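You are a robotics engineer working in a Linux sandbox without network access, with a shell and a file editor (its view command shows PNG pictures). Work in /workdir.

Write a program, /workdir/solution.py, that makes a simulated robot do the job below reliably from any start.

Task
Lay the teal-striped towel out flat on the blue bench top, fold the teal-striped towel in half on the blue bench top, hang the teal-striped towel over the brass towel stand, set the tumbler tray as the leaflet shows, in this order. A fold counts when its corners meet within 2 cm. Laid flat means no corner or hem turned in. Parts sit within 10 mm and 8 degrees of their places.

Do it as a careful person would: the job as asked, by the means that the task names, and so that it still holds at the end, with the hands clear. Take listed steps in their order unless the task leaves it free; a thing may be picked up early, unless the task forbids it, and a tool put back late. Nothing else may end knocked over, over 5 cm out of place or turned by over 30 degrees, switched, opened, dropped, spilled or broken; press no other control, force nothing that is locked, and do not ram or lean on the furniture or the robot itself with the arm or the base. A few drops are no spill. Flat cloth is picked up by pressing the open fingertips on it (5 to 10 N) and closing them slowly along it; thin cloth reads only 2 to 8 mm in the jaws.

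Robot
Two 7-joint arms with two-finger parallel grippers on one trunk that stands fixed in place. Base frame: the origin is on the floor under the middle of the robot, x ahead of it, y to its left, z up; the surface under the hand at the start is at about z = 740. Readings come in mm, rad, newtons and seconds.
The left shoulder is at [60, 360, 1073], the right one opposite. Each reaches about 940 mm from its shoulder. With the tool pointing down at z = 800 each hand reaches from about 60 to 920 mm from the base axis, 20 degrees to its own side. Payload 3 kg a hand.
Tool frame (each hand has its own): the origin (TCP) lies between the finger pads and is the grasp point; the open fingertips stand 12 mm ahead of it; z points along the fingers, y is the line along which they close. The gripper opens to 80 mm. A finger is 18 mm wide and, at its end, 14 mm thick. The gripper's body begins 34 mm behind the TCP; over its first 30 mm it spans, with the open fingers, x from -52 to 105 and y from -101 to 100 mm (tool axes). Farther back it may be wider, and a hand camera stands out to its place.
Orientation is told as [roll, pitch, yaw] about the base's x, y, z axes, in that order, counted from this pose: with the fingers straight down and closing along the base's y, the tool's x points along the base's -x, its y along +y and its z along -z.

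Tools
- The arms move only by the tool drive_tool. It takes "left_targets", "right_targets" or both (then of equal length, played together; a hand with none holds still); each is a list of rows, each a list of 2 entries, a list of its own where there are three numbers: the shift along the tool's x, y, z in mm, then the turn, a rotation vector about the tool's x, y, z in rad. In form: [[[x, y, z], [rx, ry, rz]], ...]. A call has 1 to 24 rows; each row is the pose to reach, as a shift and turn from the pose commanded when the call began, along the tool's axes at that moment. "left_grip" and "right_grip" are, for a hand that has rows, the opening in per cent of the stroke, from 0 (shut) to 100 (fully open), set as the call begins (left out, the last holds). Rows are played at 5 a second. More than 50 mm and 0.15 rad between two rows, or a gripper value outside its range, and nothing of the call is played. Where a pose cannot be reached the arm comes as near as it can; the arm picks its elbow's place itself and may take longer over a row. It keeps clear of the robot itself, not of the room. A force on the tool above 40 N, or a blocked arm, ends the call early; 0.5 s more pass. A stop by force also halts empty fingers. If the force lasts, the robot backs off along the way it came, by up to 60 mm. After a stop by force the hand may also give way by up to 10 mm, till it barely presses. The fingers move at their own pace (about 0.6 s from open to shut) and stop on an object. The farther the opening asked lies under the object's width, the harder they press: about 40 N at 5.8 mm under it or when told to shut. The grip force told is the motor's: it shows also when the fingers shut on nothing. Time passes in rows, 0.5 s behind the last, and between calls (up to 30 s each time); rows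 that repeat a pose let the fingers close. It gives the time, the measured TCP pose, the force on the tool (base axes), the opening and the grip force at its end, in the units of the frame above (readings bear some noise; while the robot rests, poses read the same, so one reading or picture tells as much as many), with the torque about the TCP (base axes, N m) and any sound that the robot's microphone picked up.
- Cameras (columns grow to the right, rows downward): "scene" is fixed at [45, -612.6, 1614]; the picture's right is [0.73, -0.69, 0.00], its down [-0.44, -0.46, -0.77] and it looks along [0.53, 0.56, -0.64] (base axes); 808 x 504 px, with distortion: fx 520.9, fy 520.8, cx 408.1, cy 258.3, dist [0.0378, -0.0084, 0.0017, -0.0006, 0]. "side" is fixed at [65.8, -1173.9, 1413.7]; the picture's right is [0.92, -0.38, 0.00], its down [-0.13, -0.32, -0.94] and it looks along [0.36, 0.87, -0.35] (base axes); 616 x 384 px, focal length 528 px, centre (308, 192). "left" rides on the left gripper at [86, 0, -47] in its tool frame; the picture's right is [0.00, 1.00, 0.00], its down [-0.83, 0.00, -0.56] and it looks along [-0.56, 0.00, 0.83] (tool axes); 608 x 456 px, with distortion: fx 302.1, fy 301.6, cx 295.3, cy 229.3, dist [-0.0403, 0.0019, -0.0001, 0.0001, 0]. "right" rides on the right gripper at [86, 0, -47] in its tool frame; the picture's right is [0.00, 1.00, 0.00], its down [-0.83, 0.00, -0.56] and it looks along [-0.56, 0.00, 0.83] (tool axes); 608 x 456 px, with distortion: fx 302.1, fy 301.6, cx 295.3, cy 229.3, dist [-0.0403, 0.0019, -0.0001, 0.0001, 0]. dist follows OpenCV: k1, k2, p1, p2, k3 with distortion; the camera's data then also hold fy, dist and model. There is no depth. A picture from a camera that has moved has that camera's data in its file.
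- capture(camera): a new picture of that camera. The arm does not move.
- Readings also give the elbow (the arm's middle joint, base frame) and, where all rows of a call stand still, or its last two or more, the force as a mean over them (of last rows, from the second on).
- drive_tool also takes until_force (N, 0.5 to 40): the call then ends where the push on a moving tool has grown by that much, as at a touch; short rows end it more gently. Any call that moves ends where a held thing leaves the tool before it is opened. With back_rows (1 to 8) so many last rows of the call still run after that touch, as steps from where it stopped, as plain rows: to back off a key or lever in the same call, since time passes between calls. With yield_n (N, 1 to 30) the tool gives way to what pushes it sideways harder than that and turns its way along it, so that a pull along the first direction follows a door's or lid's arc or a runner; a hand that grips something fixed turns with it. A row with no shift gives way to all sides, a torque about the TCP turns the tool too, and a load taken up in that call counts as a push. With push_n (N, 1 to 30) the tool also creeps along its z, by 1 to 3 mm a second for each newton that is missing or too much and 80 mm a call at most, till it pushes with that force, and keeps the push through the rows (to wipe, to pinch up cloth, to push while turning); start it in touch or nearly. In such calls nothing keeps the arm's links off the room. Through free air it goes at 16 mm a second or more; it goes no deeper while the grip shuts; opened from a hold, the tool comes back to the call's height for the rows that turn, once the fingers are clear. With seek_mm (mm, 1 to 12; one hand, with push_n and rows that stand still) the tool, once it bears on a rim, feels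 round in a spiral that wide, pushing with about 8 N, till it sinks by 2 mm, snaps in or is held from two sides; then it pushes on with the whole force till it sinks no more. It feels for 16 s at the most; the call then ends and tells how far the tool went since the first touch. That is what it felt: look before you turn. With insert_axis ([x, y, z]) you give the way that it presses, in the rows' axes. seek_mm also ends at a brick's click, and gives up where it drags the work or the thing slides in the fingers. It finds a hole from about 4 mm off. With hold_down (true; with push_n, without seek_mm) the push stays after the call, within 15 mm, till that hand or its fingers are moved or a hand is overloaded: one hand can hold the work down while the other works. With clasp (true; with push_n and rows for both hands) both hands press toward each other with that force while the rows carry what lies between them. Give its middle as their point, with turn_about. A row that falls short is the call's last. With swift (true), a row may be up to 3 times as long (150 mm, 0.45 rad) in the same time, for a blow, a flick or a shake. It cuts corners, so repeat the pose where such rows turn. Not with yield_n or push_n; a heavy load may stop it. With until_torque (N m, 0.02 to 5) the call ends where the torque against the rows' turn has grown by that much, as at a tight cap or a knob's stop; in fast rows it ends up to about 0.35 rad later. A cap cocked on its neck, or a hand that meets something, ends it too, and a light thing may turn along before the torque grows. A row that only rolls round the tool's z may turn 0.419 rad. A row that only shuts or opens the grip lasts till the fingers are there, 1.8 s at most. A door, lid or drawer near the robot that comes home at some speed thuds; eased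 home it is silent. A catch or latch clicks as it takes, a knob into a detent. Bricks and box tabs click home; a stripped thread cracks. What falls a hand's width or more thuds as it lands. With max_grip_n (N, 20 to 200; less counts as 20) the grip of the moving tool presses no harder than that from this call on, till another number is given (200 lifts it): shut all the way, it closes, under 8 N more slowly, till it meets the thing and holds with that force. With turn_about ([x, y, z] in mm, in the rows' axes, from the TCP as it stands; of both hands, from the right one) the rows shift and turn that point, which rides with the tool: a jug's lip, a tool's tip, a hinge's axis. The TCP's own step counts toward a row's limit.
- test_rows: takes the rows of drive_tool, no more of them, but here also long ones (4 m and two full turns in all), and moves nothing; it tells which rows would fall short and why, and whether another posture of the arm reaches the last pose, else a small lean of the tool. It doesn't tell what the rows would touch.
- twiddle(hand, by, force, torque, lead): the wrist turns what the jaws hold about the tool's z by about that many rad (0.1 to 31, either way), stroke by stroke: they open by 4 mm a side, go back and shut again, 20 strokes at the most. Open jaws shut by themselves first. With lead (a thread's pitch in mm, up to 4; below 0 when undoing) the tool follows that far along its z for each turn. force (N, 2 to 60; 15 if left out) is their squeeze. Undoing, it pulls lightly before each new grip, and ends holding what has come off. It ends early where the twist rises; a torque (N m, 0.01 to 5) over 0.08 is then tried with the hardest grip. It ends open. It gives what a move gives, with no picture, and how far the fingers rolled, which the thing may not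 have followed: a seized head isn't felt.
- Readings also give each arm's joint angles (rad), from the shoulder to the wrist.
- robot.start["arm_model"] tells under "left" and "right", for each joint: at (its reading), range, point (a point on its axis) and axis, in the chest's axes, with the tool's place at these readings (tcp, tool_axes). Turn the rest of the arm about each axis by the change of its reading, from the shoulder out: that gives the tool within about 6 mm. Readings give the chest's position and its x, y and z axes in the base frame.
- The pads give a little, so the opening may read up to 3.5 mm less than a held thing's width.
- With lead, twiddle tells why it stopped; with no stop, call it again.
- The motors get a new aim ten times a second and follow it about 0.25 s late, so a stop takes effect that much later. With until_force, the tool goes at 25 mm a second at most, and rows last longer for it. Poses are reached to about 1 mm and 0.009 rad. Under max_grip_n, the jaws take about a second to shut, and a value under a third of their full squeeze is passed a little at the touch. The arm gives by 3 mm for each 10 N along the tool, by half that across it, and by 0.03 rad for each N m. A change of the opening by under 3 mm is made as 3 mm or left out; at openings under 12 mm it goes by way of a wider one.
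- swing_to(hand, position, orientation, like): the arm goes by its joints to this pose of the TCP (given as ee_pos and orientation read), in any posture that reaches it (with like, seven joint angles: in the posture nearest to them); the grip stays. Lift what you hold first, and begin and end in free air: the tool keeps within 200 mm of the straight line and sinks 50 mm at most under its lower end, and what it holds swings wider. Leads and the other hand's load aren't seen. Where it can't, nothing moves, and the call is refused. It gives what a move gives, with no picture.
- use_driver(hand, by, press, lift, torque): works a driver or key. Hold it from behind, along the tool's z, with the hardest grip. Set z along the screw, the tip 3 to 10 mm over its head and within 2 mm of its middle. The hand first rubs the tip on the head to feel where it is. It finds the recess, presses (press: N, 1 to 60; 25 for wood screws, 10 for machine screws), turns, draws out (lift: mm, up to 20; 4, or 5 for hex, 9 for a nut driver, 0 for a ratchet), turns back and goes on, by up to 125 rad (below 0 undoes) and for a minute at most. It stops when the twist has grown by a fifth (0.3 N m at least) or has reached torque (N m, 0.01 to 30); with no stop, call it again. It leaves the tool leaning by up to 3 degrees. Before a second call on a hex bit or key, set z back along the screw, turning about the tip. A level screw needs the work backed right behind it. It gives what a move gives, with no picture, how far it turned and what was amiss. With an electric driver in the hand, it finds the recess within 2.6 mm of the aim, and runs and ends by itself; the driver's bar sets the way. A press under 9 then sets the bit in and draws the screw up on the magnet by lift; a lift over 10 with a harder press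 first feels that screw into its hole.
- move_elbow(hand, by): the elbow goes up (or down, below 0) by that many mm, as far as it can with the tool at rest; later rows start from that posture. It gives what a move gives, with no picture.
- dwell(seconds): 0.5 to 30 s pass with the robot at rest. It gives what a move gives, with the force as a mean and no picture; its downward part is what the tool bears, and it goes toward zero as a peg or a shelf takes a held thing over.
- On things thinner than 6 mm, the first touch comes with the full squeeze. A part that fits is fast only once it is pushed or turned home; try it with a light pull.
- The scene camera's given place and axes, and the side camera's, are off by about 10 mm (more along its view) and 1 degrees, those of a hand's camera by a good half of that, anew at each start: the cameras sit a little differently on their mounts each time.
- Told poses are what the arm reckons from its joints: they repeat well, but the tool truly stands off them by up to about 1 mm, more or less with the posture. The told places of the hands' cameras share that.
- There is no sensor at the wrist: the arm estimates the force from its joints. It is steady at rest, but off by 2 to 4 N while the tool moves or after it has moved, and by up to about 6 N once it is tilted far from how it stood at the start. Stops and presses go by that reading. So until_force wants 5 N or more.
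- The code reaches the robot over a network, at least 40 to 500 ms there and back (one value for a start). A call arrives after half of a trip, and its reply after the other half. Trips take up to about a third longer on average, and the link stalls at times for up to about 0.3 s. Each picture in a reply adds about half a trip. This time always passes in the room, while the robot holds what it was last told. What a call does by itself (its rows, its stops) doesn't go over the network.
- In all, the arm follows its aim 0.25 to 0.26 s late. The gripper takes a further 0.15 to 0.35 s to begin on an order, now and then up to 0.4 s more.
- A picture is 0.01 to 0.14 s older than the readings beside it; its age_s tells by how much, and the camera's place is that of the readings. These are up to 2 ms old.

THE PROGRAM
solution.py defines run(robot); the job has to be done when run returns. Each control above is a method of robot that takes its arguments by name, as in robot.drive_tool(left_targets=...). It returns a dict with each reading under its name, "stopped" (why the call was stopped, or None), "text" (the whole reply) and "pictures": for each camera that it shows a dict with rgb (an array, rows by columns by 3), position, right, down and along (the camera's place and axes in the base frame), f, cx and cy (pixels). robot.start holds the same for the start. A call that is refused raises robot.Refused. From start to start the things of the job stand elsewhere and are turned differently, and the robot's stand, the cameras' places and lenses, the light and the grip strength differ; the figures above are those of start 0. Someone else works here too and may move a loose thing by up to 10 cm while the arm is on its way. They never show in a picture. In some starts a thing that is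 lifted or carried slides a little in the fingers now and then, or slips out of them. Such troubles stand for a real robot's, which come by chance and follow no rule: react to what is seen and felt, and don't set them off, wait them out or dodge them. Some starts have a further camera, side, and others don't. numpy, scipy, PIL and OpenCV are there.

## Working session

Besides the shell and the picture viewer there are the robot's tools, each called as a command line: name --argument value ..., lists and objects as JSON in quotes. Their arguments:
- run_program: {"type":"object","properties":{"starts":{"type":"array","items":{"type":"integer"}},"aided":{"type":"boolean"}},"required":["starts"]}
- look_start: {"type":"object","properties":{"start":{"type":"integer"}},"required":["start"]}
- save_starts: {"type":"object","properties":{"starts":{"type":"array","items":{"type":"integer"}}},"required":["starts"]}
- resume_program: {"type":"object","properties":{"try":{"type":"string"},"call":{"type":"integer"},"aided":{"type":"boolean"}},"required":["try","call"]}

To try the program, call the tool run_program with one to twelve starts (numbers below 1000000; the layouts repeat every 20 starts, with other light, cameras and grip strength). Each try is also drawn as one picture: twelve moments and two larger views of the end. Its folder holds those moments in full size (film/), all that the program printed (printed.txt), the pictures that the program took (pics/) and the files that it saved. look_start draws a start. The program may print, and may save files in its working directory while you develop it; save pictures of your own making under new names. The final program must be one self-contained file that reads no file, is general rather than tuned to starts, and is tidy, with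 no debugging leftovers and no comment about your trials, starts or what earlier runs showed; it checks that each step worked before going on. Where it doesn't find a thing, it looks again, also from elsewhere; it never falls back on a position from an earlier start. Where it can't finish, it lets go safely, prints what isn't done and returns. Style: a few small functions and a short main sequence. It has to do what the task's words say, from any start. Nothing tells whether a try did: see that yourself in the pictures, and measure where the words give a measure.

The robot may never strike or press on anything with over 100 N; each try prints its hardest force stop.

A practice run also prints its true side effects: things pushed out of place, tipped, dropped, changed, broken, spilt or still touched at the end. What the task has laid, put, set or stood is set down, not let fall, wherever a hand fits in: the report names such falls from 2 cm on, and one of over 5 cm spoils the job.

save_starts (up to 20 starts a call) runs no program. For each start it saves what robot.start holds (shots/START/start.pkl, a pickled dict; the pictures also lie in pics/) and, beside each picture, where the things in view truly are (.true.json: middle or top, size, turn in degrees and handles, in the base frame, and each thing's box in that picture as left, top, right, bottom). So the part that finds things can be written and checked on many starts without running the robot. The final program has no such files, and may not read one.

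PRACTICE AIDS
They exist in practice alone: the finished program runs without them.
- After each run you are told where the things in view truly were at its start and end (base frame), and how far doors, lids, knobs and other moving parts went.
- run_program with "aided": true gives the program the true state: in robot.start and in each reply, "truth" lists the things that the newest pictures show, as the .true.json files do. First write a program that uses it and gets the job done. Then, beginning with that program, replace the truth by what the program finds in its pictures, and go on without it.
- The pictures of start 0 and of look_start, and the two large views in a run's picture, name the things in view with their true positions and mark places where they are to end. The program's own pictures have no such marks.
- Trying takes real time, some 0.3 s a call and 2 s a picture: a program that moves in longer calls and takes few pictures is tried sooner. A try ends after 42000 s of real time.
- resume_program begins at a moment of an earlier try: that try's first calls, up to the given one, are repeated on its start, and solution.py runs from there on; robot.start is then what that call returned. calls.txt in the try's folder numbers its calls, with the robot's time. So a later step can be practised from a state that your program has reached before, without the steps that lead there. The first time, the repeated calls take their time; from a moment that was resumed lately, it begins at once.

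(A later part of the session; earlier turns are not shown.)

View /workdir/tmp/s.png

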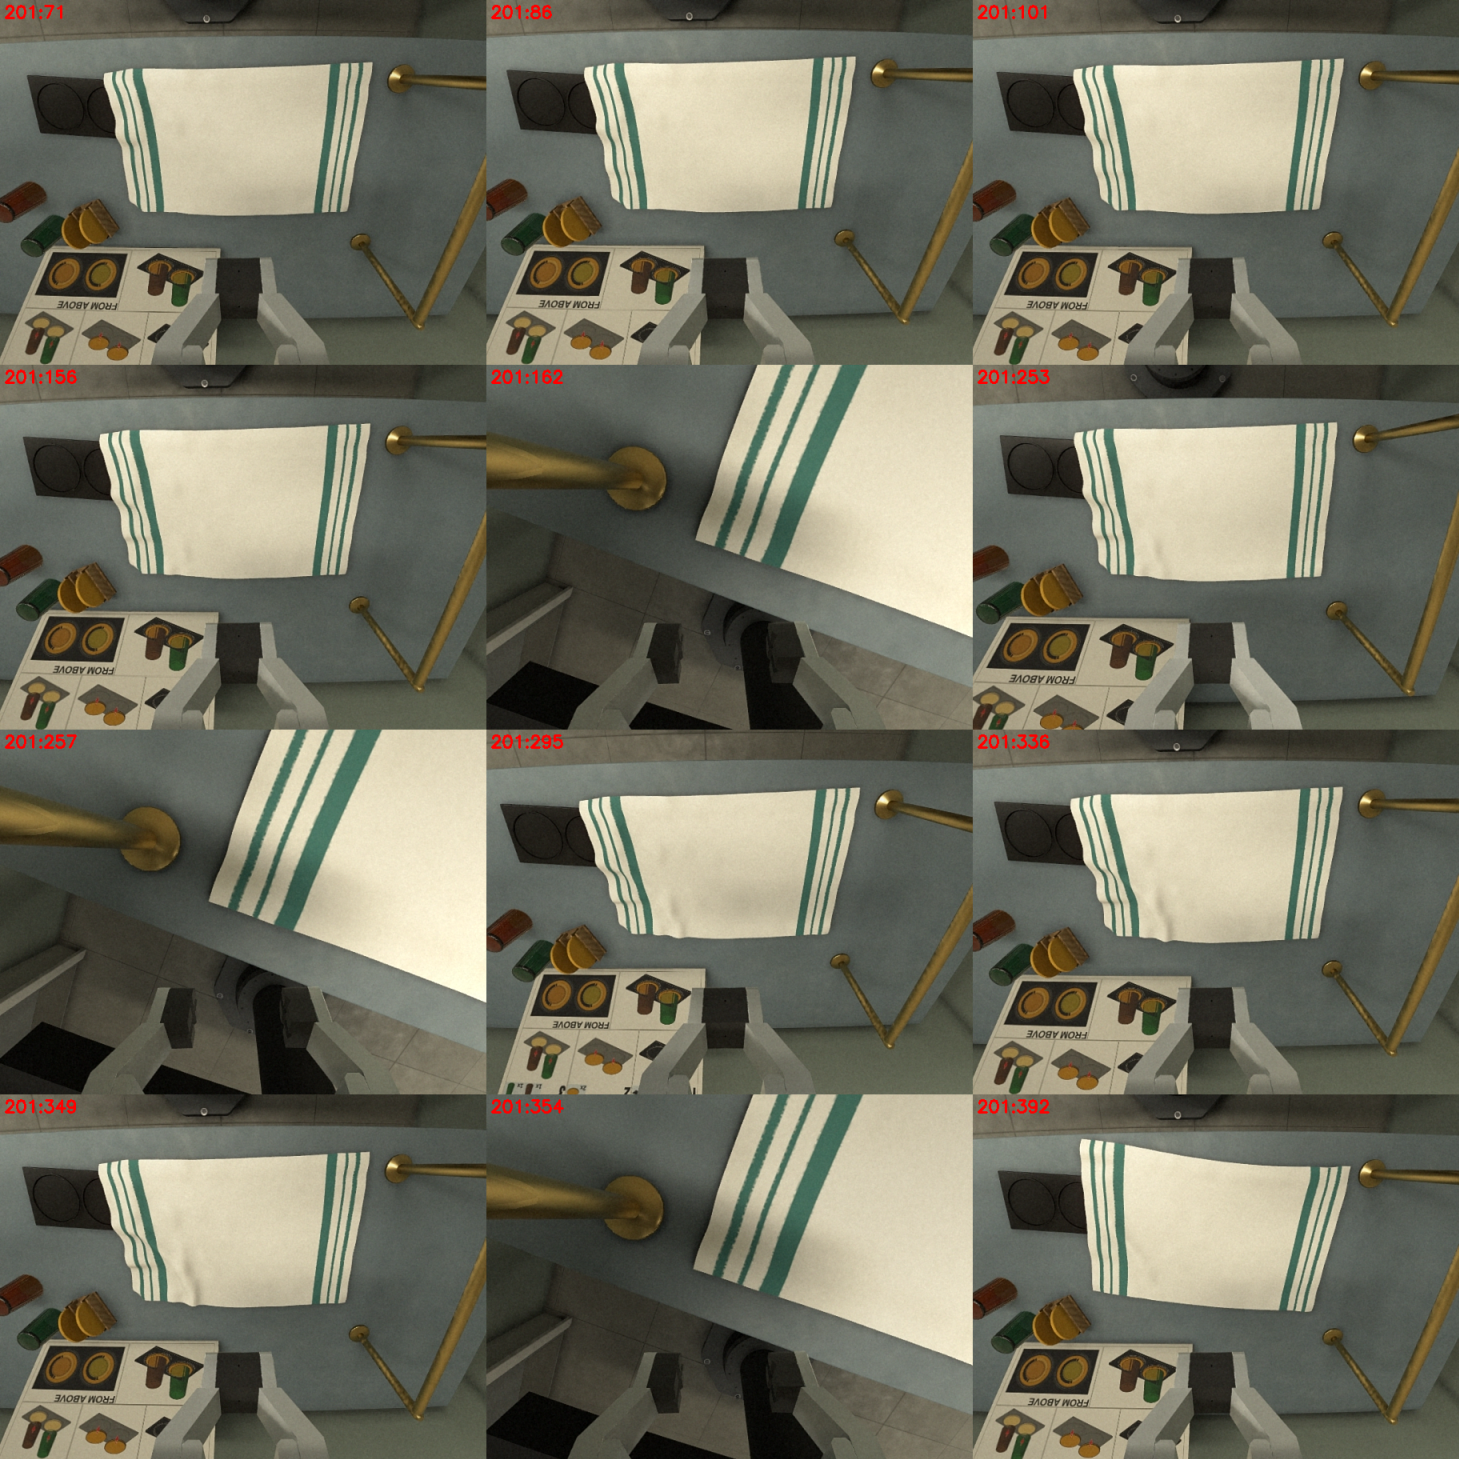

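```bash
cd /workdir && cat src/p2.py src/p3.py; cat src/dev.py src/t_job.py
```

```text
# ------------------------------------------------------------------ the robot

def hand_boxes(opening):
    """Boxes in the tool frame round the fingers, their links, body, camera, handle and wrist."""
    half = opening / 2
    return np.array([[[-10, -half - 15, -10], [10, half + 15, 12]],
                     [[-12, -half - 35, -34], [12, half + 35, -10]],
                     [[-52, -101, -110], [35, 101, -34]],
                     [[35, -22, -72], [108, 22, -30]],
                     [[-92, -25, -150], [0, 25, -100]],
                     [[-60, -60, -270], [60, 60, -110]]])


PARKED = {hand: hand_pose([420, 450 * SIDE[hand]], BENCH + 380, MID_YAW[hand] / 2) for hand in HANDS}
EASY_POSTURE = [0, -0.3, 0, 2.2, 0, 1.4, 0]
LOAD = np.array([[-34, -34, -72], [34, 34, 22]])      # round a mat or glass in the fingers


def box_distance(points, low, high):
    """From each point to a box; below zero inside it."""
    beyond = np.maximum(low - points, points - high)
    return np.linalg.norm(np.maximum(beyond, 0), axis=-1) + np.minimum(beyond.max(-1), 0)


def between(waypoints, step=45, turn=7.5):
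    """Poses that lead through the waypoints, for one hand or for both, in small enough steps."""
    poses = []
    for start, end in zip(waypoints, waypoints[1:]):
        change = (end - start).reshape(-1, 6)
        count = max(np.linalg.norm(change[:, :3], axis=1).max() / step, abs(change[:, 3:]).sum(1).max() / turn)
        poses.extend(np.linspace(start, end, int(np.ceil(count)) + 1)[1:])
    return np.array(poses or waypoints[-1:])


def rows_from(start, poses):
    axes = axes_of(start)
    turns = Rotation.from_matrix(axes.T @ axes_of(poses)).as_rotvec()
    return np.stack([(poses[:, :3] - start[:3]) @ axes, turns], 1).tolist()


class Cell:
    """The robot, with what it has found out about its cameras and the bench."""

    def __init__(self, robot):
        self.robot, self.state = robot, dict(robot.start)
        self.mounts, self.tints = {}, {}
        self.shapes = {name: thing.shape for name, thing in THINGS.items()}
        self.shapes["mat"] = ring(MAT_RADIUS, BENCH + 6)
        self.places, self.bodies = {}, {}
        self.front, self.towel, self.lower_corners = None, None, None
        self.load, self.taken_at, self.pinching = None, None, set()
        self.setbacks, self.touch_ups, self.lifts = 0, 0, []

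    def pose(self, hand):
        roll, pitch, yaw = np.degrees(self.state[hand + "_orientation"])
        return np.array([*self.state[hand + "_ee_pos"], roll, pitch, wrap(yaw, MID_YAW[hand])])

    def poses(self, names=HANDS):
        return np.array([self.pose(hand) for hand in names])

    def width(self, hand):
        return self.state[hand + "_width"]

    def picture(self, hand):
        return self.robot.capture(camera=hand)["pictures"][hand]

    def look(self, hand):
        view = View(self.picture(hand), self.mounts[hand])
        return view.classify(self.tints[hand], self.pose(hand), self.width(hand))

    def note(self, name, place):
        self.places[name], self.bodies[name] = place, put(self.shapes[name], place)

    def obstacles(self, without=()):
        return np.concatenate([body for name, body in self.bodies.items() if name not in without])

    def clearance(self, hand, poses, opening, without=()):
        """The least room that the hand and its load have at any of these poses, both from the
        things on the bench and from the pose where the elbow is fully bent."""
        points, boxes, least = self.obstacles(without), hand_boxes(opening), 60
        for pose in np.reshape(poses, (-1, 6)):
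            axes = axes_of(pose)
            flange = pose[:3] - 207 * axes[:, 2]
            inward = np.cross(axes[:, 2], np.cross(SHOULDER[hand] - flange, axes[:, 2]))
            wrist = flange + 88 * inward / np.linalg.norm(inward)
            near = points[np.linalg.norm(points - pose[:3], axis=1) < 340] - pose[:3]
            least = min(least, np.linalg.norm(points - wrist, axis=1).min() - 85,
                        (np.linalg.norm(SHOULDER[hand] - wrist) - 195) / 2,
                        box_distance((near @ axes)[:, None], boxes[:, 0], boxes[:, 1]).min(initial=least))
            if self.load and hand == "right" and self.width(hand) < 65:   # not a mat that is held flat
                least = box_distance(near, *LOAD).min(initial=least)
        return least

    def reaches(self, paths):
        """Whether the hands can follow these waypoints from where they are."""
        poses = between([self.poses(paths), *np.stack(list(paths.values()), 1)], step=1000, turn=100)
        return "short" not in self.robot.test_rows(**self.rows(paths, poses))["text"]

    def rows(self, names, poses):
        return {hand + "_targets": rows_from(self.pose(hand), poses[:, i]) for i, hand in enumerate(names)}

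    def move(self, paths, opening=None, step=45, hold=0, **options):
        """Lead hands through their waypoints, {hand: poses}; tells whether a touch ended it."""
        poses = between([self.poses(paths), *np.stack(list(paths.values()), 1)], step)
        poses = np.concatenate([poses, poses[-1:].repeat(hold, 0)])
        if opening is not None:
            options.update({hand + "_grip": opening / 0.8 for hand in paths})
        for part in np.array_split(poses, -(-len(poses) // 22)):
            catch_up = between([self.poses(paths), part[0]], 48, 8)
            if len(catch_up) > 3:
                break
            self.state.update(self.robot.drive_tool(**self.rows(paths, np.r_[catch_up, part[1:]]), **options))
            stopped = self.state["stopped"]
            if stopped and "until_force" in options and ("as was asked" in stopped or "its limit" in stopped):
                return True
            if stopped:
                raise Setback(stopped)
        missed = np.linalg.norm((self.poses(paths) - poses[-1])[:, :3], axis=1).max()
        if missed > 10 and "push_n" not in options:
            raise OutOfReach("an arm did not reach its pose")
        return False

    def grip(self, hand, opening, hold=2, **options):
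        self.move({hand: [self.pose(hand)]}, opening, hold=hold, **options)

    def route(self, hand, poses):
        """The lowest clear way to the first of these poses from which the arm can follow the rest."""
        start, goal = self.pose(hand), poses[0]

        def via(pose, height, out=0):
            radial = pose[:2] - SHOULDER[hand][:2]
            outward = max(out - np.linalg.norm(radial), 0) * unit(bearing(radial))
            return shifted(pose, *outward, max(height - pose[2], 0))
        middle = (start + goal) / 2
        routes = [[via(start, height, out), via(middle, height, 1.1 * out), via(goal, height, out), goal]
                  for height in (BENCH + 50, BENCH + 180, BENCH + 260, BENCH + 340) for out in (0, 360)]
        opening = self.width(hand)
        ends = max(self.clearance(hand, [start, goal], opening) - 2, -5)
        rooms = np.array([self.clearance(hand, between([start, *route], 25), opening) for route in routes])
        order = np.argsort(-np.minimum(rooms, min(25, ends)), kind="stable")
        return next((routes[i] for i in order[rooms[order] >= min(5, ends)][:3]
                     if self.reaches({hand: routes[i] + list(poses[1:])})), None)

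    def swing(self, hand, pose):
        """Go to a pose by the joints, into the arm's easy posture."""
        with suppress(self.robot.Refused):
            self.state.update(self.robot.swing_to(hand=hand, position=pose[:3].tolist(), like=EASY_POSTURE,
                                                  orientation=np.radians(pose[3:]).tolist()))

    def raise_elbow(self, hand):
        """Bring back an elbow that has swung out sideways, with the hand at rest."""
        elbow, tool = (self.state[hand + part] - SHOULDER[hand] for part in ("_elbow", "_ee_pos"))
        if abs(elbow[:2] @ unit(bearing(tool) + 90)) > 110:
            with suppress(self.robot.Refused):
                self.state.update(self.robot.move_elbow(hand=hand, by=300))

    def relax(self, hand):
        """Untwist the upper arm of a free hand."""
        if abs(self.state[hand + "_joint angles"][2]) > 0.7:
            self.swing(hand, self.pose(hand))

    def unwind(self, hand):
        """Raise the hand, if need be by a swing, and park the arm in its easy posture."""
        pose = self.pose(hand)
        height = max(pose[2], BENCH + 340)
        with suppress(Setback):
            self.move({hand: [shifted(pose, dz=height - pose[2])]})
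        if BENCH + 90 < self.pose(hand)[2] < BENCH + 200:
            self.swing(hand, hand_pose(pose, height, pose[5]))
        if self.pose(hand)[2] > BENCH + 200:
            self.swing(hand, PARKED[hand])

    def go(self, hand, ways, opening, what, without=(), enough=15):
        """Of several lists of waypoints, take the first that has room and is in reach, and travel
        to its beginning. If the arm's posture is in the way, unwind it and try once more."""
        routes = {}

        def usable(way):
            routes[hand] = self.route(hand, way)
            return routes[hand]
        for last in (False, True):
            try:
                way = choose(ways, lambda way: self.clearance(hand, between(way, 25), opening, without),
                             usable, what, enough)
                self.move({hand: routes[hand]}, None if self.load and hand == "right" else opening)
                return way
            except OutOfReach:
                if last:
                    raise
                self.unwind(hand)

    def park(self, hand):
        self.go(hand, [[PARKED[hand]]], 80, "park")
        self.relax(hand)


def choose(options, room, usable, what, enough=15, least=3):
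    """The first usable option with enough room; failing that, the usable one with the most."""
    tight = []
    for option in options:
        space = room(option)
        if space >= enough and usable(option):
            return option
        if least <= space < enough:
            tight.append((-space, len(tight), option))
    for _, _, option in sorted(tight):
        if usable(option):
            return option
    raise OutOfReach("there is no room to " + what)


# ------------------------------------------------------------------ the survey

def stand_shape():
    feet = [ring(26, BENCH + 5) + [x, 0, 0] for x in (-RAIL_LENGTH / 2, RAIL_LENGTH / 2)]
    return np.concatenate([stand_points(24) + offset for offset in 9 * np.r_[np.eye(3), -np.eye(3)]] + feet)


def leaflet_shape(half_width):
    across, up = lattice(np.linspace(-half_width, half_width, 30), np.linspace(0, LEAFLET_HEIGHT, 18)).T
    return np.column_stack([up * LEAFLET_SLOPE, across, BENCH + up])


def rack_shape(slots):
    return np.concatenate([outline(40, 36, BENCH + 40), mat_arcs(slots, MAT_RADIUS)])


def tray_shape():
    return lattice(np.linspace(-100, 100, 14), np.linspace(-53, 53, 8), [BENCH + 9])


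Thing = namedtuple("Thing", "model yaws shape")
THINGS = {"stand": Thing(stand_model(), range(-15, 16, 3), stand_shape()),
          "tray": Thing(tray_model(), range(0, 180, 10), tray_shape()),
          "rack": Thing(rack_model(SLOTS), range(-90, 90, 10), rack_shape(SLOTS)),
          "green": Thing(glass_model("green"), (0,), glass_points()),
          "brown": Thing(glass_model("brown"), (0,), glass_points())}

SURVEY = [{"left": [viewpoint([520, 150], 560)], "right": [viewpoint([570, -300], 560)]},
          {"left": [viewpoint([600, 330], 520, 35, 25)], "right": [viewpoint([600, -380], 500, -35, 25)]},
          {"left": [viewpoint([620, 40], 480, -60, 32)], "right": [viewpoint([620, -200], 480, 60, 32)]}]


def bench_spots(cell):
    """Spots of the bench that are not behind the leaflet."""
    spots = lattice(np.arange(cell.front, cell.front + 520, 4), np.arange(-720, 620, 4))
    leaflet = cell.places["leaflet"]
    depth, across = ((spots - leaflet[:2]) @ unit(leaflet[2] + turn) for turn in (0, 90))
    return spots[(depth < 0) | (abs(across) > 220)]


def survey(cell):
    """Look over the bench, calibrate the hand cameras on it and find every thing but the towel."""
    shots = []
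    aside = 40 * min(cell.setbacks, 1) * unit(100 * cell.setbacks)
    for paths in [None] + SURVEY:
        if paths:
            cell.move({hand: shifted(paths[hand], *aside) for hand in HANDS}, 80, hold=1)
        shots += [(hand, cell.picture(hand), cell.pose(hand)) for hand in HANDS]
    cell.mounts, points = calibrate([shot[:2] for shot in shots])
    cell.tints = {hand: bench_tint([View(picture) for _, picture, _ in shots[i::2]])
                  for i, hand in enumerate(HANDS)}
    views = [View(picture, cell.mounts[hand]).classify(cell.tints[hand], pose, 80)
             for hand, picture, pose in shots]
    cell.front = find_front(views[2:4])
    leaflet, half_width = find_leaflet(points, cell.front)
    cell.shapes["leaflet"] = leaflet_shape(half_width)
    cell.note("leaflet", leaflet)
    for name, thing in THINGS.items():
        match = search(views, thing.model, bench_spots(cell), thing.yaws)[0]
        if match.score < 0.3:
            raise Setback("the %s was not found" % name)
        cell.note(name, match.place)
    cell.towel = free_middle(cell)
    return True


def free_middle(cell):
    """The middle of the free part of the bench, beside the stand."""
    return np.array([max(cell.front + 130, 380), cell.places["stand"][1] - 310, 0])


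def recheck(cell, view):
    """Follow up loose things that a view shows to have been moved."""
    for name in ("tray", "rack", "green", "brown"):
        thing, place = THINGS[name], cell.places[name]
        if score([view], thing.model.cues, place) < 0.3:
            match = search([view], thing.model, around(place, 120, 4), thing.yaws)[0]
            if match.score > 0.55:
                cell.note(name, match.place)


def overview(cell, xy, distance=470):
    """The left camera's view of a spot from above, with the right arm and the fingers out of its way."""
    cell.park("right")
    ways = [[viewpoint(xy, distance - less, yaw, tilt, 10)]
            for less in (0, 60) for yaw in (0, -30) for tilt in np.roll((15, 22, 8), cell.setbacks)]
    cell.go("left", ways, 0, "look at the towel")
    cell.relax("left")
    view = cell.look("left")
    recheck(cell, view)
    return view


def peek(cell, hand, xy):
    """A hand camera's close view of a spot, from that hand's side."""
    ways = [[viewpoint(xy, distance, -SIDE[hand] * yaw, 24)] for distance in (300, 380) for yaw in (75, 45, 105, 15)]
    cell.go(hand, ways, 0, "look at the towel")
    return cell.look(hand)


# ---- dev
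import time, pickle, traceback
np.set_printoptions(precision=0, suppress=True, linewidth=200)
LOG = open('log.txt', 'w')
def say(cell, *a):
    print('[%5.1f]' % cell.state['time_s'], *a, file=LOG, flush=True)
def tell(cell, *a):
    say(cell, *a); print('[%5.1f]' % cell.state['time_s'], *a)
DEBUG = say
def truth(cell, rep):
    for t in rep.get('truth') or []:
        if 'own_corners' in t: say(cell, 'TRUTH', t['own_corners'], t['lies_open'], t['top_z'])
def snap(cell, *cams):
    for c in cams:
        if c == 'side' and 'side' not in cell.cams: c = 'scene'
        truth(cell, cell.robot.capture(camera=c))
def traced(name, before=(), after=(), show=True):
    f = globals()[name]
    def g(cell, *a, **k):
        snap(cell, *before); t = time.process_time()
        r = f(cell, *a, **k)
        if show: say(cell, name, *[x for x in a if isinstance(x, str)], '' if r is None or isinstance(r, (View, dict)) else r, 'L', cell.pose('left'), cell.width('left'), 'R', cell.pose('right'), cell.width('right'), 'cpu %.1f' % (time.process_time() - t))
        snap(cell, *[a[0] if c == 'hand' else c for c in after])
        return r
    globals()[name] = g
_locate = locate
def locate(views, model, guess, span, turn=0):
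    m = _locate(views, model, guess, span, turn); print('    locate', model.material, np.array(guess), span, '->', np.array2string(m.place, precision=1), '%.2f' % m.score, file=LOG, flush=True); return m
def dump(cell, tag, **extra):
    pickle.dump(dict(mounts=cell.mounts, tints=cell.tints, places=cell.places, bodies=cell.bodies, front=cell.front, towel=cell.towel, shapes=cell.shapes, **extra), open(tag + '.pkl', 'wb'))
    say(cell, 'CHECKPOINT', tag)
class Spy:
    def __init__(self, robot): self._r = robot; self.start = robot.start; self.Refused = robot.Refused
    def __getattr__(self, n):
        f = getattr(self._r, n)
        def g(**k):
            r = f(**k)
            if n == 'test_rows' and 'short' in r['text']: print('    no reach:', r['text'][:260].replace('\n', ' '), file=LOG, flush=True)
            if n == 'drive_tool' and (r['stopped'] or 'sound' in r['text'].lower() or 'heard' in r['text'].lower()): print('    [%.1f] stop/sound:' % r['time_s'], r['stopped'], [l for l in r['text'].split('\n') if 'sound' in l.lower() or 'heard' in l.lower()], file=LOG, flush=True)
            if n in ('drive_tool', 'move_elbow', 'swing_to'):
                for h in HANDS:
                    e, t = np.array(r[h + '_elbow']) - SHOULDER[h], np.array(r[h + '_ee_pos']) - SHOULDER[h]
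                    off = e[:2] @ unit(bearing(t) + 90)
                    if POSTURE[0] or abs(off) > 130 and (h + '_targets' in k or k.get('hand') == h): print('    [%.1f] posture' % r['time_s'], n[:4], h, np.array(r[h + '_ee_pos']), np.degrees(r[h + '_orientation']), 'off %.0f' % off, np.round(r[h + '_joint angles'], 1).tolist(), file=LOG, flush=True)
            if r.get('time_s', 0) > LIMIT[0]: raise RuntimeError('dev time limit')
            return r
        return g
POSTURE, LIMIT = [0], [1500]
def make_cell(robot):
    cell = Cell(Spy(robot)); cell.cams = list(robot.start.get('pictures', {}))
    return cell
def failed(cell, e):
    tb = [f.name for f in traceback.extract_tb(e.__traceback__) if f.name != 'g']
    tell(cell, 'SETBACK', str(e)[:120], '>'.join(tb[1:])); say(cell, traceback.format_exc()); snap(cell, 'side', 'left', 'right')
_search = search
def search(views, model, spots, yaws=(0,), count=1):
    m = _search(views, model, spots, yaws, count)
    if len(yaws) == 24: print('    search', model.material, '->', np.array2string(m[0].place, precision=1), '%.2f' % m[0].score, file=LOG, flush=True)
    return m
def restore(robot, f):
    cell = make_cell(robot); d = pickle.load(open(f, 'rb')) if isinstance(f, str) else f
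    for k in 'mounts tints places bodies front shapes towel'.split():
        if k in d: setattr(cell, k, d[k])
    cell.shapes['tray'] = tray_shape(); cell.note('tray', cell.places['tray']); cell.shapes.setdefault('mat', ring(MAT_RADIUS, BENCH + 6)); cell.cams = ['side']
    return cell, d
FAILED = failed
def CHECKPOINT(cell, tag):
    dump(cell, tag); snap(cell, 'side')
_init = Cell.__init__
def _spy_init(self, robot):
    _init(self, robot if isinstance(robot, Spy) else Spy(robot)); self.cams = list(robot.start.get('pictures', {}))
Cell.__init__ = _spy_init
_run = run
def run(robot):
    try: _run(robot)
    except Exception as e:
        print(traceback.format_exc(), file=LOG, flush=True); print('CRASH', repr(e)[:150], [(f.name, f.lineno) for f in traceback.extract_tb(e.__traceback__)][-4:])
def look_hem(cell):
    S = cell.places['stand']
    ways = [[shifted(viewpoint(S[:2], d, yaw, tilt), dz=120)] for tilt in (70, 60, 50) for d in (290, 260) for yaw in (-90, -70, -55)]
    try: cell.go('left', ways, 0, 'x', enough=30)
    except Setback as e: return say(cell, 'no hem look', e)
    v = cell.look('left')
    up, across = np.meshgrid(np.arange(240, 30, -.5), np.arange(190, -190, -.5), indexing='ij')
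    P = put(np.column_stack([across.ravel(), 0 * up.ravel() + 15, BENCH + up.ravel()]), S).reshape(*up.shape, 3)
    cv2.imwrite('hem.png', np.nan_to_num(v.read(v.rgb.astype('f4'), P)).astype('u1')[..., ::-1])
    say(cell, 'hem look', cell.pose('left')); cell.park('left')
for n in 'plan_flat pinch slide trail spread put_down lay_down untuck smooth take_any_end take_near_edge hem_shift plan_fold pick_up set_down lay_mat stand_up'.split(): traced(n)
_set_tray = set_tray
def set_tray(cell):
    tell(cell, 'towel done', cell.lifts, cell.setbacks); _set_tray(cell); tell(cell, 'tray done', cell.setbacks)
```

```bash
cd /workdir && cat src/p1.py; sed -n '126,146p' runs/107_start1201/calls.txt
```

```text
"""Lay a towel flat, fold it, hang it over its stand, then set the tumbler tray.

Lengths are in mm and angles in degrees, in the base frame. A hand's pose is
[x, y, z, roll, pitch, yaw]; the place of a thing on the bench is [x, y, yaw].
"""
import itertools
from collections import namedtuple
from contextlib import suppress

import cv2
import numpy as np
from scipy.ndimage import maximum_filter1d
from scipy.optimize import least_squares
from scipy.spatial.transform import Rotation

HANDS = ("left", "right")
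SIDE, OTHER = {"left": 1, "right": -1}, {"left": "right", "right": "left"}
SHOULDER = {"left": np.array([60, 360, 1073]), "right": np.array([60, -360, 1073])}
MID_YAW = {"left": -65, "right": 65}       # middle of each wrist's travel
CAMERA = np.array([86, 0, -47])            # hand camera in the tool frame
CAMERA_TILT = 34                           # between its view and the fingers

BENCH = 740
CLOTH = BENCH + 4
TOWEL_LENGTH, TOWEL_WIDTH = 480, 298
INSET = 20                                 # a corner is pinched this far inside both edges
CREASE_INSET = 42                          # the folded towel is pinched this far from its crease
RAIL, RAIL_LENGTH = BENCH + 213, 360
LEAFLET_SLOPE, LEAFLET_HEIGHT = np.tan(np.radians(30)), 262
TRAY_FLOOR, RING_OFFSET = BENCH + 6, 47    # the rings lie this far from the tray's middle
MAT_RADIUS, MAT_TOP = 38, TRAY_FLOOR + 6
MAT_CENTRE, SLOTS = BENCH + 44, (22, -22)  # where the mats stand in their rack
GLASS_HEIGHT = 85


class Setback(Exception):
    """A step did not come out as it should."""


class OutOfReach(Setback):
    """An arm cannot get where it is needed."""


# ------------------------------------------------------------------ geometry

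def unit(yaw):
    return np.array([np.cos(np.radians(yaw)), np.sin(np.radians(yaw))])


def bearing(vector):
    return np.degrees(np.arctan2(vector[1], vector[0]))


def apart(first, second):
    """The distance between two spots, places or poses as seen from above."""
    return np.hypot(first[0] - second[0], first[1] - second[1])


def wrap(angle, middle=0, period=360):
    return (angle - middle + period / 2) % period - period / 2 + middle


def ramp(value, low, high):
    return np.clip((value - low) / (high - low), 0, 1)


def lattice(*ticks):
    return np.array(list(itertools.product(*ticks)), float)


def rod(start, end, count):
    return np.linspace(start, end, count)


def ring(radius, z, angles=range(0, 360, 20)):
    return np.array([[*(radius * unit(angle)), z] for angle in angles])


def put(points, places):
    """Points of a thing's own frame in the base frame, for one place or many."""
    x, y, yaw = np.moveaxis(np.asarray(places, float)[..., None], -2, 0)
    u, v, z = np.asarray(points, float).T
    cos, sin = np.cos(np.radians(yaw)), np.sin(np.radians(yaw))
    return np.stack(np.broadcast_arrays(x + u * cos - v * sin, y + u * sin + v * cos, z), -1)


def axes_of(pose):
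    turn = Rotation.from_euler("xyz", np.asarray(pose)[..., 3:], degrees=True)
    return turn.as_matrix() @ np.diag([-1, 1, -1])


def hand_pose(xy, z, yaw, pitch=0, roll=0):
    return np.array([xy[0], xy[1], z, roll, pitch, yaw], float)


def shifted(pose, dx=0, dy=0, dz=0):
    return np.add(pose, [dx, dy, dz, 0, 0, 0])


def backed_off(pose, distance):
    return shifted(pose, *(-distance * axes_of(pose)[:, 2]))


def viewpoint(xy, distance, yaw=0, tilt=5, aside=0):
    """The hand's pose from which its camera sees a spot of the bench, `tilt` off the vertical
    and `aside` off the picture's middle, away from the fingers."""
    pose = hand_pose(xy, BENCH, yaw, CAMERA_TILT - aside - tilt)
    ahead, across = unit(CAMERA_TILT - aside)
    return shifted(pose, *(-axes_of(pose) @ (CAMERA + distance * np.array([-across, 0, ahead]))))


# ------------------------------------------------------------------ pictures

class View:
    """A hand camera's picture, with the correction of that camera's mount."""

    def __init__(self, picture, mount=np.zeros(6)):
        told = np.column_stack([picture[key] for key in ("right", "down", "along")])
        self.origin = picture["position"] + told @ mount[3:]
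        self.axes = told @ Rotation.from_rotvec(mount[:3]).as_matrix()
        self.lens = np.array([[picture["f"], 0, picture["cx"]],
                              [0, picture.get("fy", picture["f"]), picture["cy"]], [0, 0, 1]])
        self.dist = np.array(picture.get("dist", np.zeros(5)), float)
        self.rgb = np.asarray(picture["rgb"])
        self.maps = {}

    def pixels(self, points):
        x, y, z = np.moveaxis((points - self.origin) @ self.axes, -1, 0)
        x, y = x / np.maximum(z, 1), y / np.maximum(z, 1)
        r2 = np.minimum(x * x + y * y, 3)
        gain = 1 + self.dist[0] * r2 + self.dist[1] * r2 * r2
        return np.stack([x * gain, y * gain], -1) * np.diag(self.lens)[:2] + self.lens[:2, 2]

    def rays(self, pixels):
        """Unit directions in the camera's own axes."""
        flat = cv2.undistortPoints(pixels.reshape(-1, 1, 2), self.lens, self.dist)[:, 0]
        rays = np.column_stack([flat, np.ones(len(flat))])
        return rays / np.linalg.norm(rays, axis=1, keepdims=True)

    def read(self, image, points):
        """The image's values where the points appear; NaN outside the picture."""
        pixels = self.pixels(points).astype(np.float32).reshape(-1, 2)
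        rows = np.resize(pixels, (len(pixels) // 1000 + 1, 1000, 2))
        values = cv2.remap(image, rows, None, cv2.INTER_LINEAR, borderValue=(np.nan,) * 3)
        return values.reshape(-1, *image.shape[2:])[:len(pixels)].reshape(
            points.shape[:-1] + image.shape[2:])

    def logs(self):
        return np.log(cv2.GaussianBlur(self.rgb.astype(np.float32), (0, 0), 0.7) + 2)

    def classify(self, tint, pose, opening):
        """Rate each pixel from 0 to 1 for each material, by its colour against the bench's."""
        logs = self.logs()
        red, blue = (logs[..., c] - logs[..., 1] - tint[c] for c in (0, 2))
        bench = ramp(np.hypot(red, blue), 0.09, 0.04)
        light = logs[..., 1] - np.median(logs[..., 1][bench >= min(1, bench.max())])
        white = ramp(light + 1.5 * np.clip(red - blue, 0, 0.2), 0.35, 0.55) * ramp(blue, -0.35, -0.25)
        teal = ramp(red - 0.8 * blue, -0.05, -0.25) * ramp(logs[..., 0], np.log(245), np.log(215))
        darker = cv2.morphologyEx(logs[..., 0], cv2.MORPH_BLACKHAT, np.ones((41, 41)))
        warm = ramp(red, 0.12, 0.22) * ramp(blue, -0.25, -0.4)
        mat = warm * ramp(blue, -0.65, -0.95)
        tray = ramp(red, 0.03, 0.07) * ramp(red - blue, 0.45, 0.35) * ramp(light, 0.3, 0.1)
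        maps = {"bench": bench * ramp(light, 0.5, 0.35), "teal": teal, "warm": warm,
                "stripe": ramp(red - 0.8 * blue, 0.12, -0.05) * ramp(darker, 0.03, 0.15),
                "striped": cv2.dilate(teal, np.ones((21, 21))),
                "cloth": np.minimum(white + teal, 1),
                "brass": warm * ramp(red, 0.45, 0.35),
                "green": ramp(blue, -0.08, -0.2) * ramp(red, 0.04, -0.04) * (1 - teal),
                "brown": ramp(red, 0.15, 0.35) * ramp(red + blue, -0.12, 0.02),
                "mat": mat, "tray": tray, "tray or mat": np.maximum(tray, mat)}
        hidden = np.zeros(light.shape, np.float32)
        for side in (1, -1):
            finger = [[x, side * (opening / 2 + y), z] for x in (-12, 12)
                      for y, z in ((-4, 14), (17, 14), (-4, -12), (17, -4), (8, -34), (46, -34))]
            outline = self.pixels(pose[:3] + finger @ axes_of(pose).T).astype(np.int32)
            cv2.fillConvexPoly(hidden, cv2.convexHull(outline), np.nan)
        self.maps = {name: (cv2.GaussianBlur(image, (0, 0), 0.7) + hidden).astype(np.float32)
                     for name, image in maps.items()}
        return self


def bench_tint(views):
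    """Log colour of the bench against its green: the bluest wide area in one camera's pictures."""
    spots = lattice(range(250, 900, 10), range(-600, 500, 10), [BENCH])
    colours = np.concatenate([view.read(view.logs(), spots) for view in views])
    colours = (colours - colours[:, 1:2])[~np.isnan(colours[:, 0])]
    blueness = colours[:, 2] - colours[:, 0]
    return np.median(colours[abs(blueness - np.percentile(blueness, 85)) < 0.06], axis=0)


def match_features(views):
    """Features seen in two views: the two views' numbers and the ray in each."""
    found = []
    for view in views:
        grey = cv2.cvtColor(view.rgb, cv2.COLOR_RGB2GRAY)
        keys, looks = cv2.SIFT_create(1200, contrastThreshold=0.015).detectAndCompute(grey, None)
        found.append((view.rays(cv2.KeyPoint_convert(keys) - 0.25), looks))
    pairs = [(i, j, found[i][0][best.queryIdx], found[j][0][best.trainIdx])
             for i, j in itertools.combinations(range(len(views)), 2)
             for best, second in cv2.BFMatcher().knnMatch(found[i][1], found[j][1], k=2)
             if best.distance < 0.8 * second.distance]
    return [np.array(column) for column in zip(*pairs)]


def calibrate(shots):
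    """The mounts that make the matched rays of (hand, picture) shots meet, and where they meet."""
    first, second, ray_a, ray_b = match_features([View(picture) for _, picture in shots])
    spread = np.tile(np.repeat([0.01, 7], 3), 2)

    def meet(guess):
        mounts = dict(zip(HANDS, (guess * spread).reshape(2, 6)))
        views = [View(picture, mounts[hand]) for hand, picture in shots]
        axes, origins = np.array([v.axes for v in views]), np.array([v.origin for v in views])
        a, b = np.einsum("nij,nj->ni", axes[first], ray_a), np.einsum("nij,nj->ni", axes[second], ray_b)
        base, normal = origins[second] - origins[first], np.cross(a, b)
        size = np.linalg.norm(normal, axis=1)
        s, t = ((np.cross(base, ray) * normal).sum(1) / size ** 2 for ray in (b, a))
        miss = views[0].lens[0, 0] * (base * normal).sum(1) / size / np.hypot(s, t)
        sound = (size > 0.1) & (np.minimum(s, t) > 200) & (np.minimum(s, t) < 1600)
        return miss, sound, origins[first] + a * s[:, None], mounts

    guess = np.zeros(12)
    for gate, scale in ((15, 3), (4, 0.5), (1.5, 0.5)):
        miss, sound = meet(guess)[:2]
        keep = sound & (abs(miss) < gate)
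        guess = least_squares(lambda g: np.r_[meet(g)[0][keep] / scale, g], guess, loss="soft_l1").x
    points, mounts = meet(guess)[2:]
    return mounts, points[keep]


# ------------------------------------------------------------ finding things

# A model has a landmark, which must show its material, and cues: each is a material,
# points of the thing that show it and points beside the thing that do not.
Model = namedtuple("Model", "material landmark cues")
Match = namedtuple("Match", "place score")


def glass_radius(from_mouth):
    return np.interp(from_mouth, [0, GLASS_HEIGHT], [29.5, 23.7])


def glass_points(margin=0):
    return np.concatenate([ring(glass_radius(z) + margin, BENCH + z) for z in (2, 42, 84)])


def glass_model(colour):
    return Model(colour, [0, 0, BENCH + 42], [(colour, glass_points(-3), None)])


def outline_cue(colour, silhouette):
    return colour, np.r_[silhouette(-2), silhouette(-6)], np.r_[silhouette(2), silhouette(6)]


def standing_model(colour, z):
    """The outline of a glass that stands mouth down at a height, seen along its x."""
    def silhouette(margin):
        sides = [ring(glass_radius(up) + margin, z + up, (-90, 90)) for up in range(25, 80, 10)]
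        return np.concatenate([ring(glass_radius(85) + margin, z + 85, range(-90, 91, 10)), *sides])
    return Model(colour, [0, 0, z + 85], [outline_cue(colour, silhouette)])


def lying_model(colour):
    """The outline of a glass that lies with its mouth toward its x, seen from above."""
    def silhouette(margin):
        sides = [[GLASS_HEIGHT / 2 - up, side * (glass_radius(up) + margin), BENCH + glass_radius(up)]
                 for up in range(5, 85, 5) for side in (1, -1)]
        ends = lattice(np.array([1, -1]) * (GLASS_HEIGHT / 2 + 2 * margin), range(-18, 19, 6), [BENCH + 27])
        return np.r_[sides, ends]
    return Model(colour, [0, 0, BENCH + 27], [outline_cue(colour, silhouette)])


def mat_arcs(slots, *radii):
    return np.array([[r * c, slot, MAT_CENTRE + r * s] for slot in slots for r in radii
                     for c, s in map(unit, range(0, 181, 18))]).reshape(-1, 3)


def rack_model(slots):
    return Model("warm", [0, 0, BENCH + 20], [("mat", mat_arcs(slots, 27, 31, 35), mat_arcs(slots, 39, 43))])


def rim_model():
    """A standing mat, seen edge on."""
    return Model("mat", [0, 0, MAT_CENTRE + 36], [("mat", mat_arcs((-2, 0, 2), 36), mat_arcs((-7, -5, 5, 7), 36))])


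def mat_model(z):
    return Model("mat", [0, 0, z], [("mat", np.r_[ring(31, z), ring(35, z)], np.r_[ring(39, z), ring(43, z)])])


def outline(half_x, half_y, z, count=10):
    corners = [[half_x * i, half_y * j, z] for i, j in ((1, 1), (-1, 1), (-1, -1), (1, -1), (1, 1))]
    return np.concatenate([rod(a, b, count) for a, b in zip(corners, corners[1:])])


def tray_model():
    def rims(z, *margins):
        return np.concatenate([outline(100 + m, 53 + m, z) for m in margins])
    return Model("tray or mat", [0, 0, TRAY_FLOOR], [("tray", rims(BENCH + 7, -2, -8), rims(BENCH + 4, 3, 9))])


def stand_points(count):
    ends = [[-RAIL_LENGTH / 2, 0, RAIL], [RAIL_LENGTH / 2, 0, RAIL]]
    return np.concatenate([rod(*ends, count)] + [rod(end, [*end[:2], BENCH + 5], count) for end in ends])


def stand_model():
    skin = np.concatenate([stand_points(10) + offset for offset in 4 * np.r_[np.eye(3), -np.eye(3)]])
    return Model("brass", [0, 0, RAIL], [("brass", skin, None)])


def patch(side, along, across=(3, 9, 16), z=CLOTH):
    """Points of the towel, given from a corner along its long edge and across, in the frame
    of that corner's pinch point: x runs in along the long edge, the hem toward y * side."""
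    return (lattice(along, across, [z]) - [INSET, INSET, 0]) * [1, side, 1]


def stripe_cue(side, across):
    return "stripe", patch(side, (19, 22, 42, 63, 73), across), patch(side, (5, 11, 29, 35, 51), across)


def edge_cues(side, size=1, z=CLOTH):
    along, across = size * np.array([6, 14, 24, 34, 46]), size * np.array([4, 9, 14])
    return [("cloth", patch(side, (4, 9), across, z), patch(side, (-4, -9), across, z)),
            ("cloth", patch(side, along, (3, 7), z), patch(side, along, (-3, -7), z))]


def corner_model(side, size=1):
    """A corner that lies flat."""
    stripes = stripe_cue(side, size * np.array([3, 9, 16]))
    return Model("teal", patch(side, [68], [10])[0], edge_cues(side, size) + [stripes])


def upper_model(side):
    """An upper corner of the fold, whose hem may be rippled where it was held."""
    across = (4, 14, 30, 50, 70)
    hem = "cloth", patch(side, (4, 9), across), patch(side, (-4, -9), across)
    return corner_model(side)._replace(cues=[hem, edge_cues(side, 2.2)[1], stripe_cue(side, across)])


def tip_model(side):
    """A corner that sticks out of a heap, however bent; a pleat has more cloth beside it."""
    free = "cloth", patch(side, (6, 20, 34), (3, 7)), patch(side, (-8, 6, 20, 34), (-14, -22, -32))
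    striped = "striped", patch(side, (22, 42, 60), [6]), None
    return Model("striped", patch(side, [55], [8])[0], edge_cues(side) + [free, striped])


def end_model():
    """Any end that sticks out of a heap, against its x."""
    beside = np.r_[ring(30, CLOTH, range(60, 301, 20)), ring(42, CLOTH, range(120, 241, 20))]
    return Model("striped", [20, 0, CLOTH], [("cloth", lattice((-16, -8, 4, 20), (-3, 3), [CLOTH]), beside)])


def crease_model(side):
    """An end of the fold's crease; it is pinched farther in than a corner, to catch both layers."""
    deeper = np.array([CREASE_INSET - INSET, -4 * side, 0])
    cues = [(material, on - deeper, off - deeper) for material, on, off in edge_cues(side, 2.2, CLOTH + 6)]
    return Model("cloth", [0, 0, CLOTH + 8], cues)


def shown(views, material, points):
    """How much each point looks like a material, as a mean over the views that see it."""
    values = np.array([view.read(view.maps[material], points) for view in views])
    seen = ~np.isnan(values)
    return np.where(seen, values, 0).sum(0) / np.maximum(seen.sum(0), min(len(views), 2))


def score(views, cues, places):
    """From 0 to 1; every cue has to fit for a high score."""
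    def level(material, points):
        return 0 if points is None else shown(views, material, put(points, places)).mean(-1)
    contrasts = [level(material, on) - level(material, off) for material, on, off in cues]
    return (np.mean(contrasts, axis=0) + np.min(contrasts, axis=0)) / 2


def refine(views, cues, place, turn):
    steps = lattice((0, -1, 1), (0, -1, 1), (0, -1, 1)) * [3, 3, turn]
    for shrink in 0.85 ** np.arange(16):
        trials = place + steps * shrink
        scores = score(views, cues, trials)
        place = trials[scores.argmax()]
    return Match(place, scores.max())


def search(views, model, spots, yaws=(0,), count=1):
    """The best matches of a model whose landmark is at one of the spots, best first."""
    there = shown(views, model.material, np.column_stack([spots, np.full(len(spots), model.landmark[2])]))
    spots = spots[np.argsort(-there)[:min((there > 0.4).sum(), 2500)]]
    if not len(spots):
        return [Match(np.zeros(3), 0)]
    places = [np.column_stack([spots - put([model.landmark], [0, 0, yaw])[0, :2], np.full(len(spots), yaw)])
              for yaw in yaws]
    scores = np.concatenate([score(views, model.cues, part) for part in places])
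    places, matches = np.concatenate(places), []
    for _ in range(count):
        place = places[scores.argmax()]
        matches.append(refine(views, model.cues, place, np.ptp(yaws) / len(yaws) / 2))
        scores[np.linalg.norm(places[:, :2] - place[:2], axis=1) < 50] = -1
    return sorted(matches, key=lambda match: -match.score)


def around(xy, span, step=3):
    ticks = np.arange(-span, span + 1, step)
    return lattice(ticks, ticks) + xy[:2]


def locate(views, model, guess, span, turn=0):
    """The best match within `span` and `turn` of a guessed place."""
    landmark = put([model.landmark], guess)[0]
    return search(views, model, around(landmark, span), guess[2] + np.linspace(-turn, turn, turn // 4 + 1))[0]


def find_front(views):
    """x of the bench's front edge."""
    xs = np.arange(120, 620, 2)
    spots = lattice(xs, range(-550, 400, 10), [BENCH]).reshape(len(xs), -1, 3)
    blue = np.median(shown(views, "bench", spots), axis=1)
    return xs[np.argmax(blue > 0.3)]


def find_leaflet(points, front):
    """The middle of the leaflet's lower edge with the way it faces, and its half width."""
    points = points[(points[:, 0] > front + 280) & (abs(points[:, 2] - BENCH - 140) < 125)]
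    best = np.zeros(len(points), bool)
    for yaw in np.arange(-40, 40, 0.5):
        depth = points[:, :2] @ unit(yaw) - (points[:, 2] - BENCH) * LEAFLET_SLOPE
        near = abs(depth[:, None] - depth[::5]) < 4
        on = near[:, near.sum(0).argmax()]
        if on.sum() > best.sum():
            best, facing, distance = on, yaw, np.median(depth[on])
    if best.sum() < 30:
        raise Setback("the leaflet was not found")
    low, high = np.percentile(points[best, :2] @ unit(facing + 90), [1, 99])
    middle = distance * unit(facing) + (low + high) / 2 * unit(facing + 90)
    return np.array([*middle, facing]), (high - low) / 2 + 30
126 236.0 s test_rows
127 237.2 s drive_tool
128 237.6 s capture
129 239.1 s test_rows
130 239.6 s test_rows
131 242.8 s drive_tool
132 246.1 s drive_tool
133 246.4 s capture
134 247.9 s drive_tool
135 251.3 s drive_tool
136 254.1 s dwell
137 255.9 s drive_tool
138 257.6 s drive_tool
139 257.9 s test_rows
140 259.2 s drive_tool
141 259.6 s test_rows
142 264.9 s drive_tool
143 265.3 s capture
144 266.1 s test_rows
145 269.4 s drive_tool
146 270.8 s drive_tool
```

```bash
cd /workdir && cat > solution.py <<'E'
def run(robot):
    print(robot.start["text"])
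    robot.capture(camera="side"); robot.capture(camera="scene"); robot.capture(camera="right"); robot.capture(camera="left")
E
grep -h "stop/sound" runs/10[0-6]*/log.txt | sed 's/^ *\[[0-9.]*\] //; s/[0-9.]\+/N/g' | cut -c1-170 | sort | uniq -c | sort -rn | head -20
```

```text
    145 stop/sound: stopped in row N (right hand): the force on the tool changed by as much as was asked; the commanded pose now lies on the row's line, as far along as the tool 
     94 stop/sound: stopped in row N (left hand): the force on the tool changed by as much as was asked; the commanded pose now lies on the row's line, as far along as the tool g
      9 stop/sound: stopped in row N (right hand): the held thing left the tool; the commanded pose is now the measured one []
      8 stop/sound: stopped in row N (left hand): the held thing left the tool; the commanded pose is now the measured one []
      6 stop/sound: stopped in row N (right hand): the force on the tool passed its limit at N N (the readings are from after the stop); the commanded pose is now the measured on
      1 stop/sound: stopped in row N (left hand): the force on the tool passed its limit at N N (the readings are from after the stop); the commanded pose is now the measured one
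      1 stop/sound: stopped in row N (left hand): the arm was blocked; the commanded pose is now the measured one []
```

resume_program --try "107_start1201" --call 135

```text
start 1201: the program ran to its end; ended at 254 s after 4 calls; force stops 0; side effects: none; picture: runs/108_start1201/film.png
truly, at the start (base frame, mm): 
truly, at the end (base frame, mm): 
time_s: 251.3
left_ee_pos: [424.5, 330.7, 764.4]
left_orientation: [-0.002, 0.349, -2.69]
left_contact_force: [1.0, 0.3, 0.8]
left_torque: [0.11, 0.15, 0.0]
left_width: 36.0
left_gripper_force: 0.0
left_joint angles: [-0.044, 0.344, 0.012, 2.585, -2.208, 0.18, -0.531]
left_elbow: [243.9, 367.0, 1343.2]
right_ee_pos: [419.5, -449.9, 1120.9]
right_orientation: [-0.002, -0.004, 0.571]
right_contact_force: [-0.1, 1.1, 0.1]
right_torque: [-0.35, 0.0, 0.0]
right_width: 79.5
right_gripper_force: 0.1
right_joint angles: [-0.169, -0.59, -0.065, 2.51, -0.037, 1.218, -0.78]
right_elbow: [-47.2, -347.0, 1381.0]
left joints allow a turn about the tool's z of: [4.014, -3.665]
the left wrist leant on something, up to 23 N
chest position: [-0.4, -0.3, 1073.0]
chest axes: [[1.0, 0.0, 0.0004], [0.0, 1.0, 0.0003], [-0.0004, -0.0003, 1.0]]
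stops so far: 1
stopped in row 13 (left hand): the arm was blocked; the commanded pose is now the measured one
```

```bash
cd /workdir && cp solution_final_107.py solution.py; ls runs/108_start1201/pics; python3 - <<'E'
import cv2,glob,numpy as np
fs=sorted(glob.glob('/workdir/runs/108_start1201/pics/*.png'))[-4:]
ims=[cv2.resize(cv2.imread(f),(808,540)) for f in fs]
cv2.imwrite('/workdir/tmp/s.png',np.vstack([np.hstack(ims[:2]),np.hstack(ims[2:])]))
E
grep -rl "leant" runs --include=*.txt | head; grep -l "was blocked" runs/*/log.txt
```

```text
166_side.json
166_side.png
167_scene.json
167_scene.png
168_right.json
168_right.png
169_left.json
169_left.png
runs/108_start1201/printed.txt
runs/049_start211/log.txt
runs/049_start216/log.txt
runs/050_start216/log.txt
runs/060_start409/log.txt
runs/081_start708/log.txt
runs/096_start1009/log.txt
runs/104_start1034/log.txt
```

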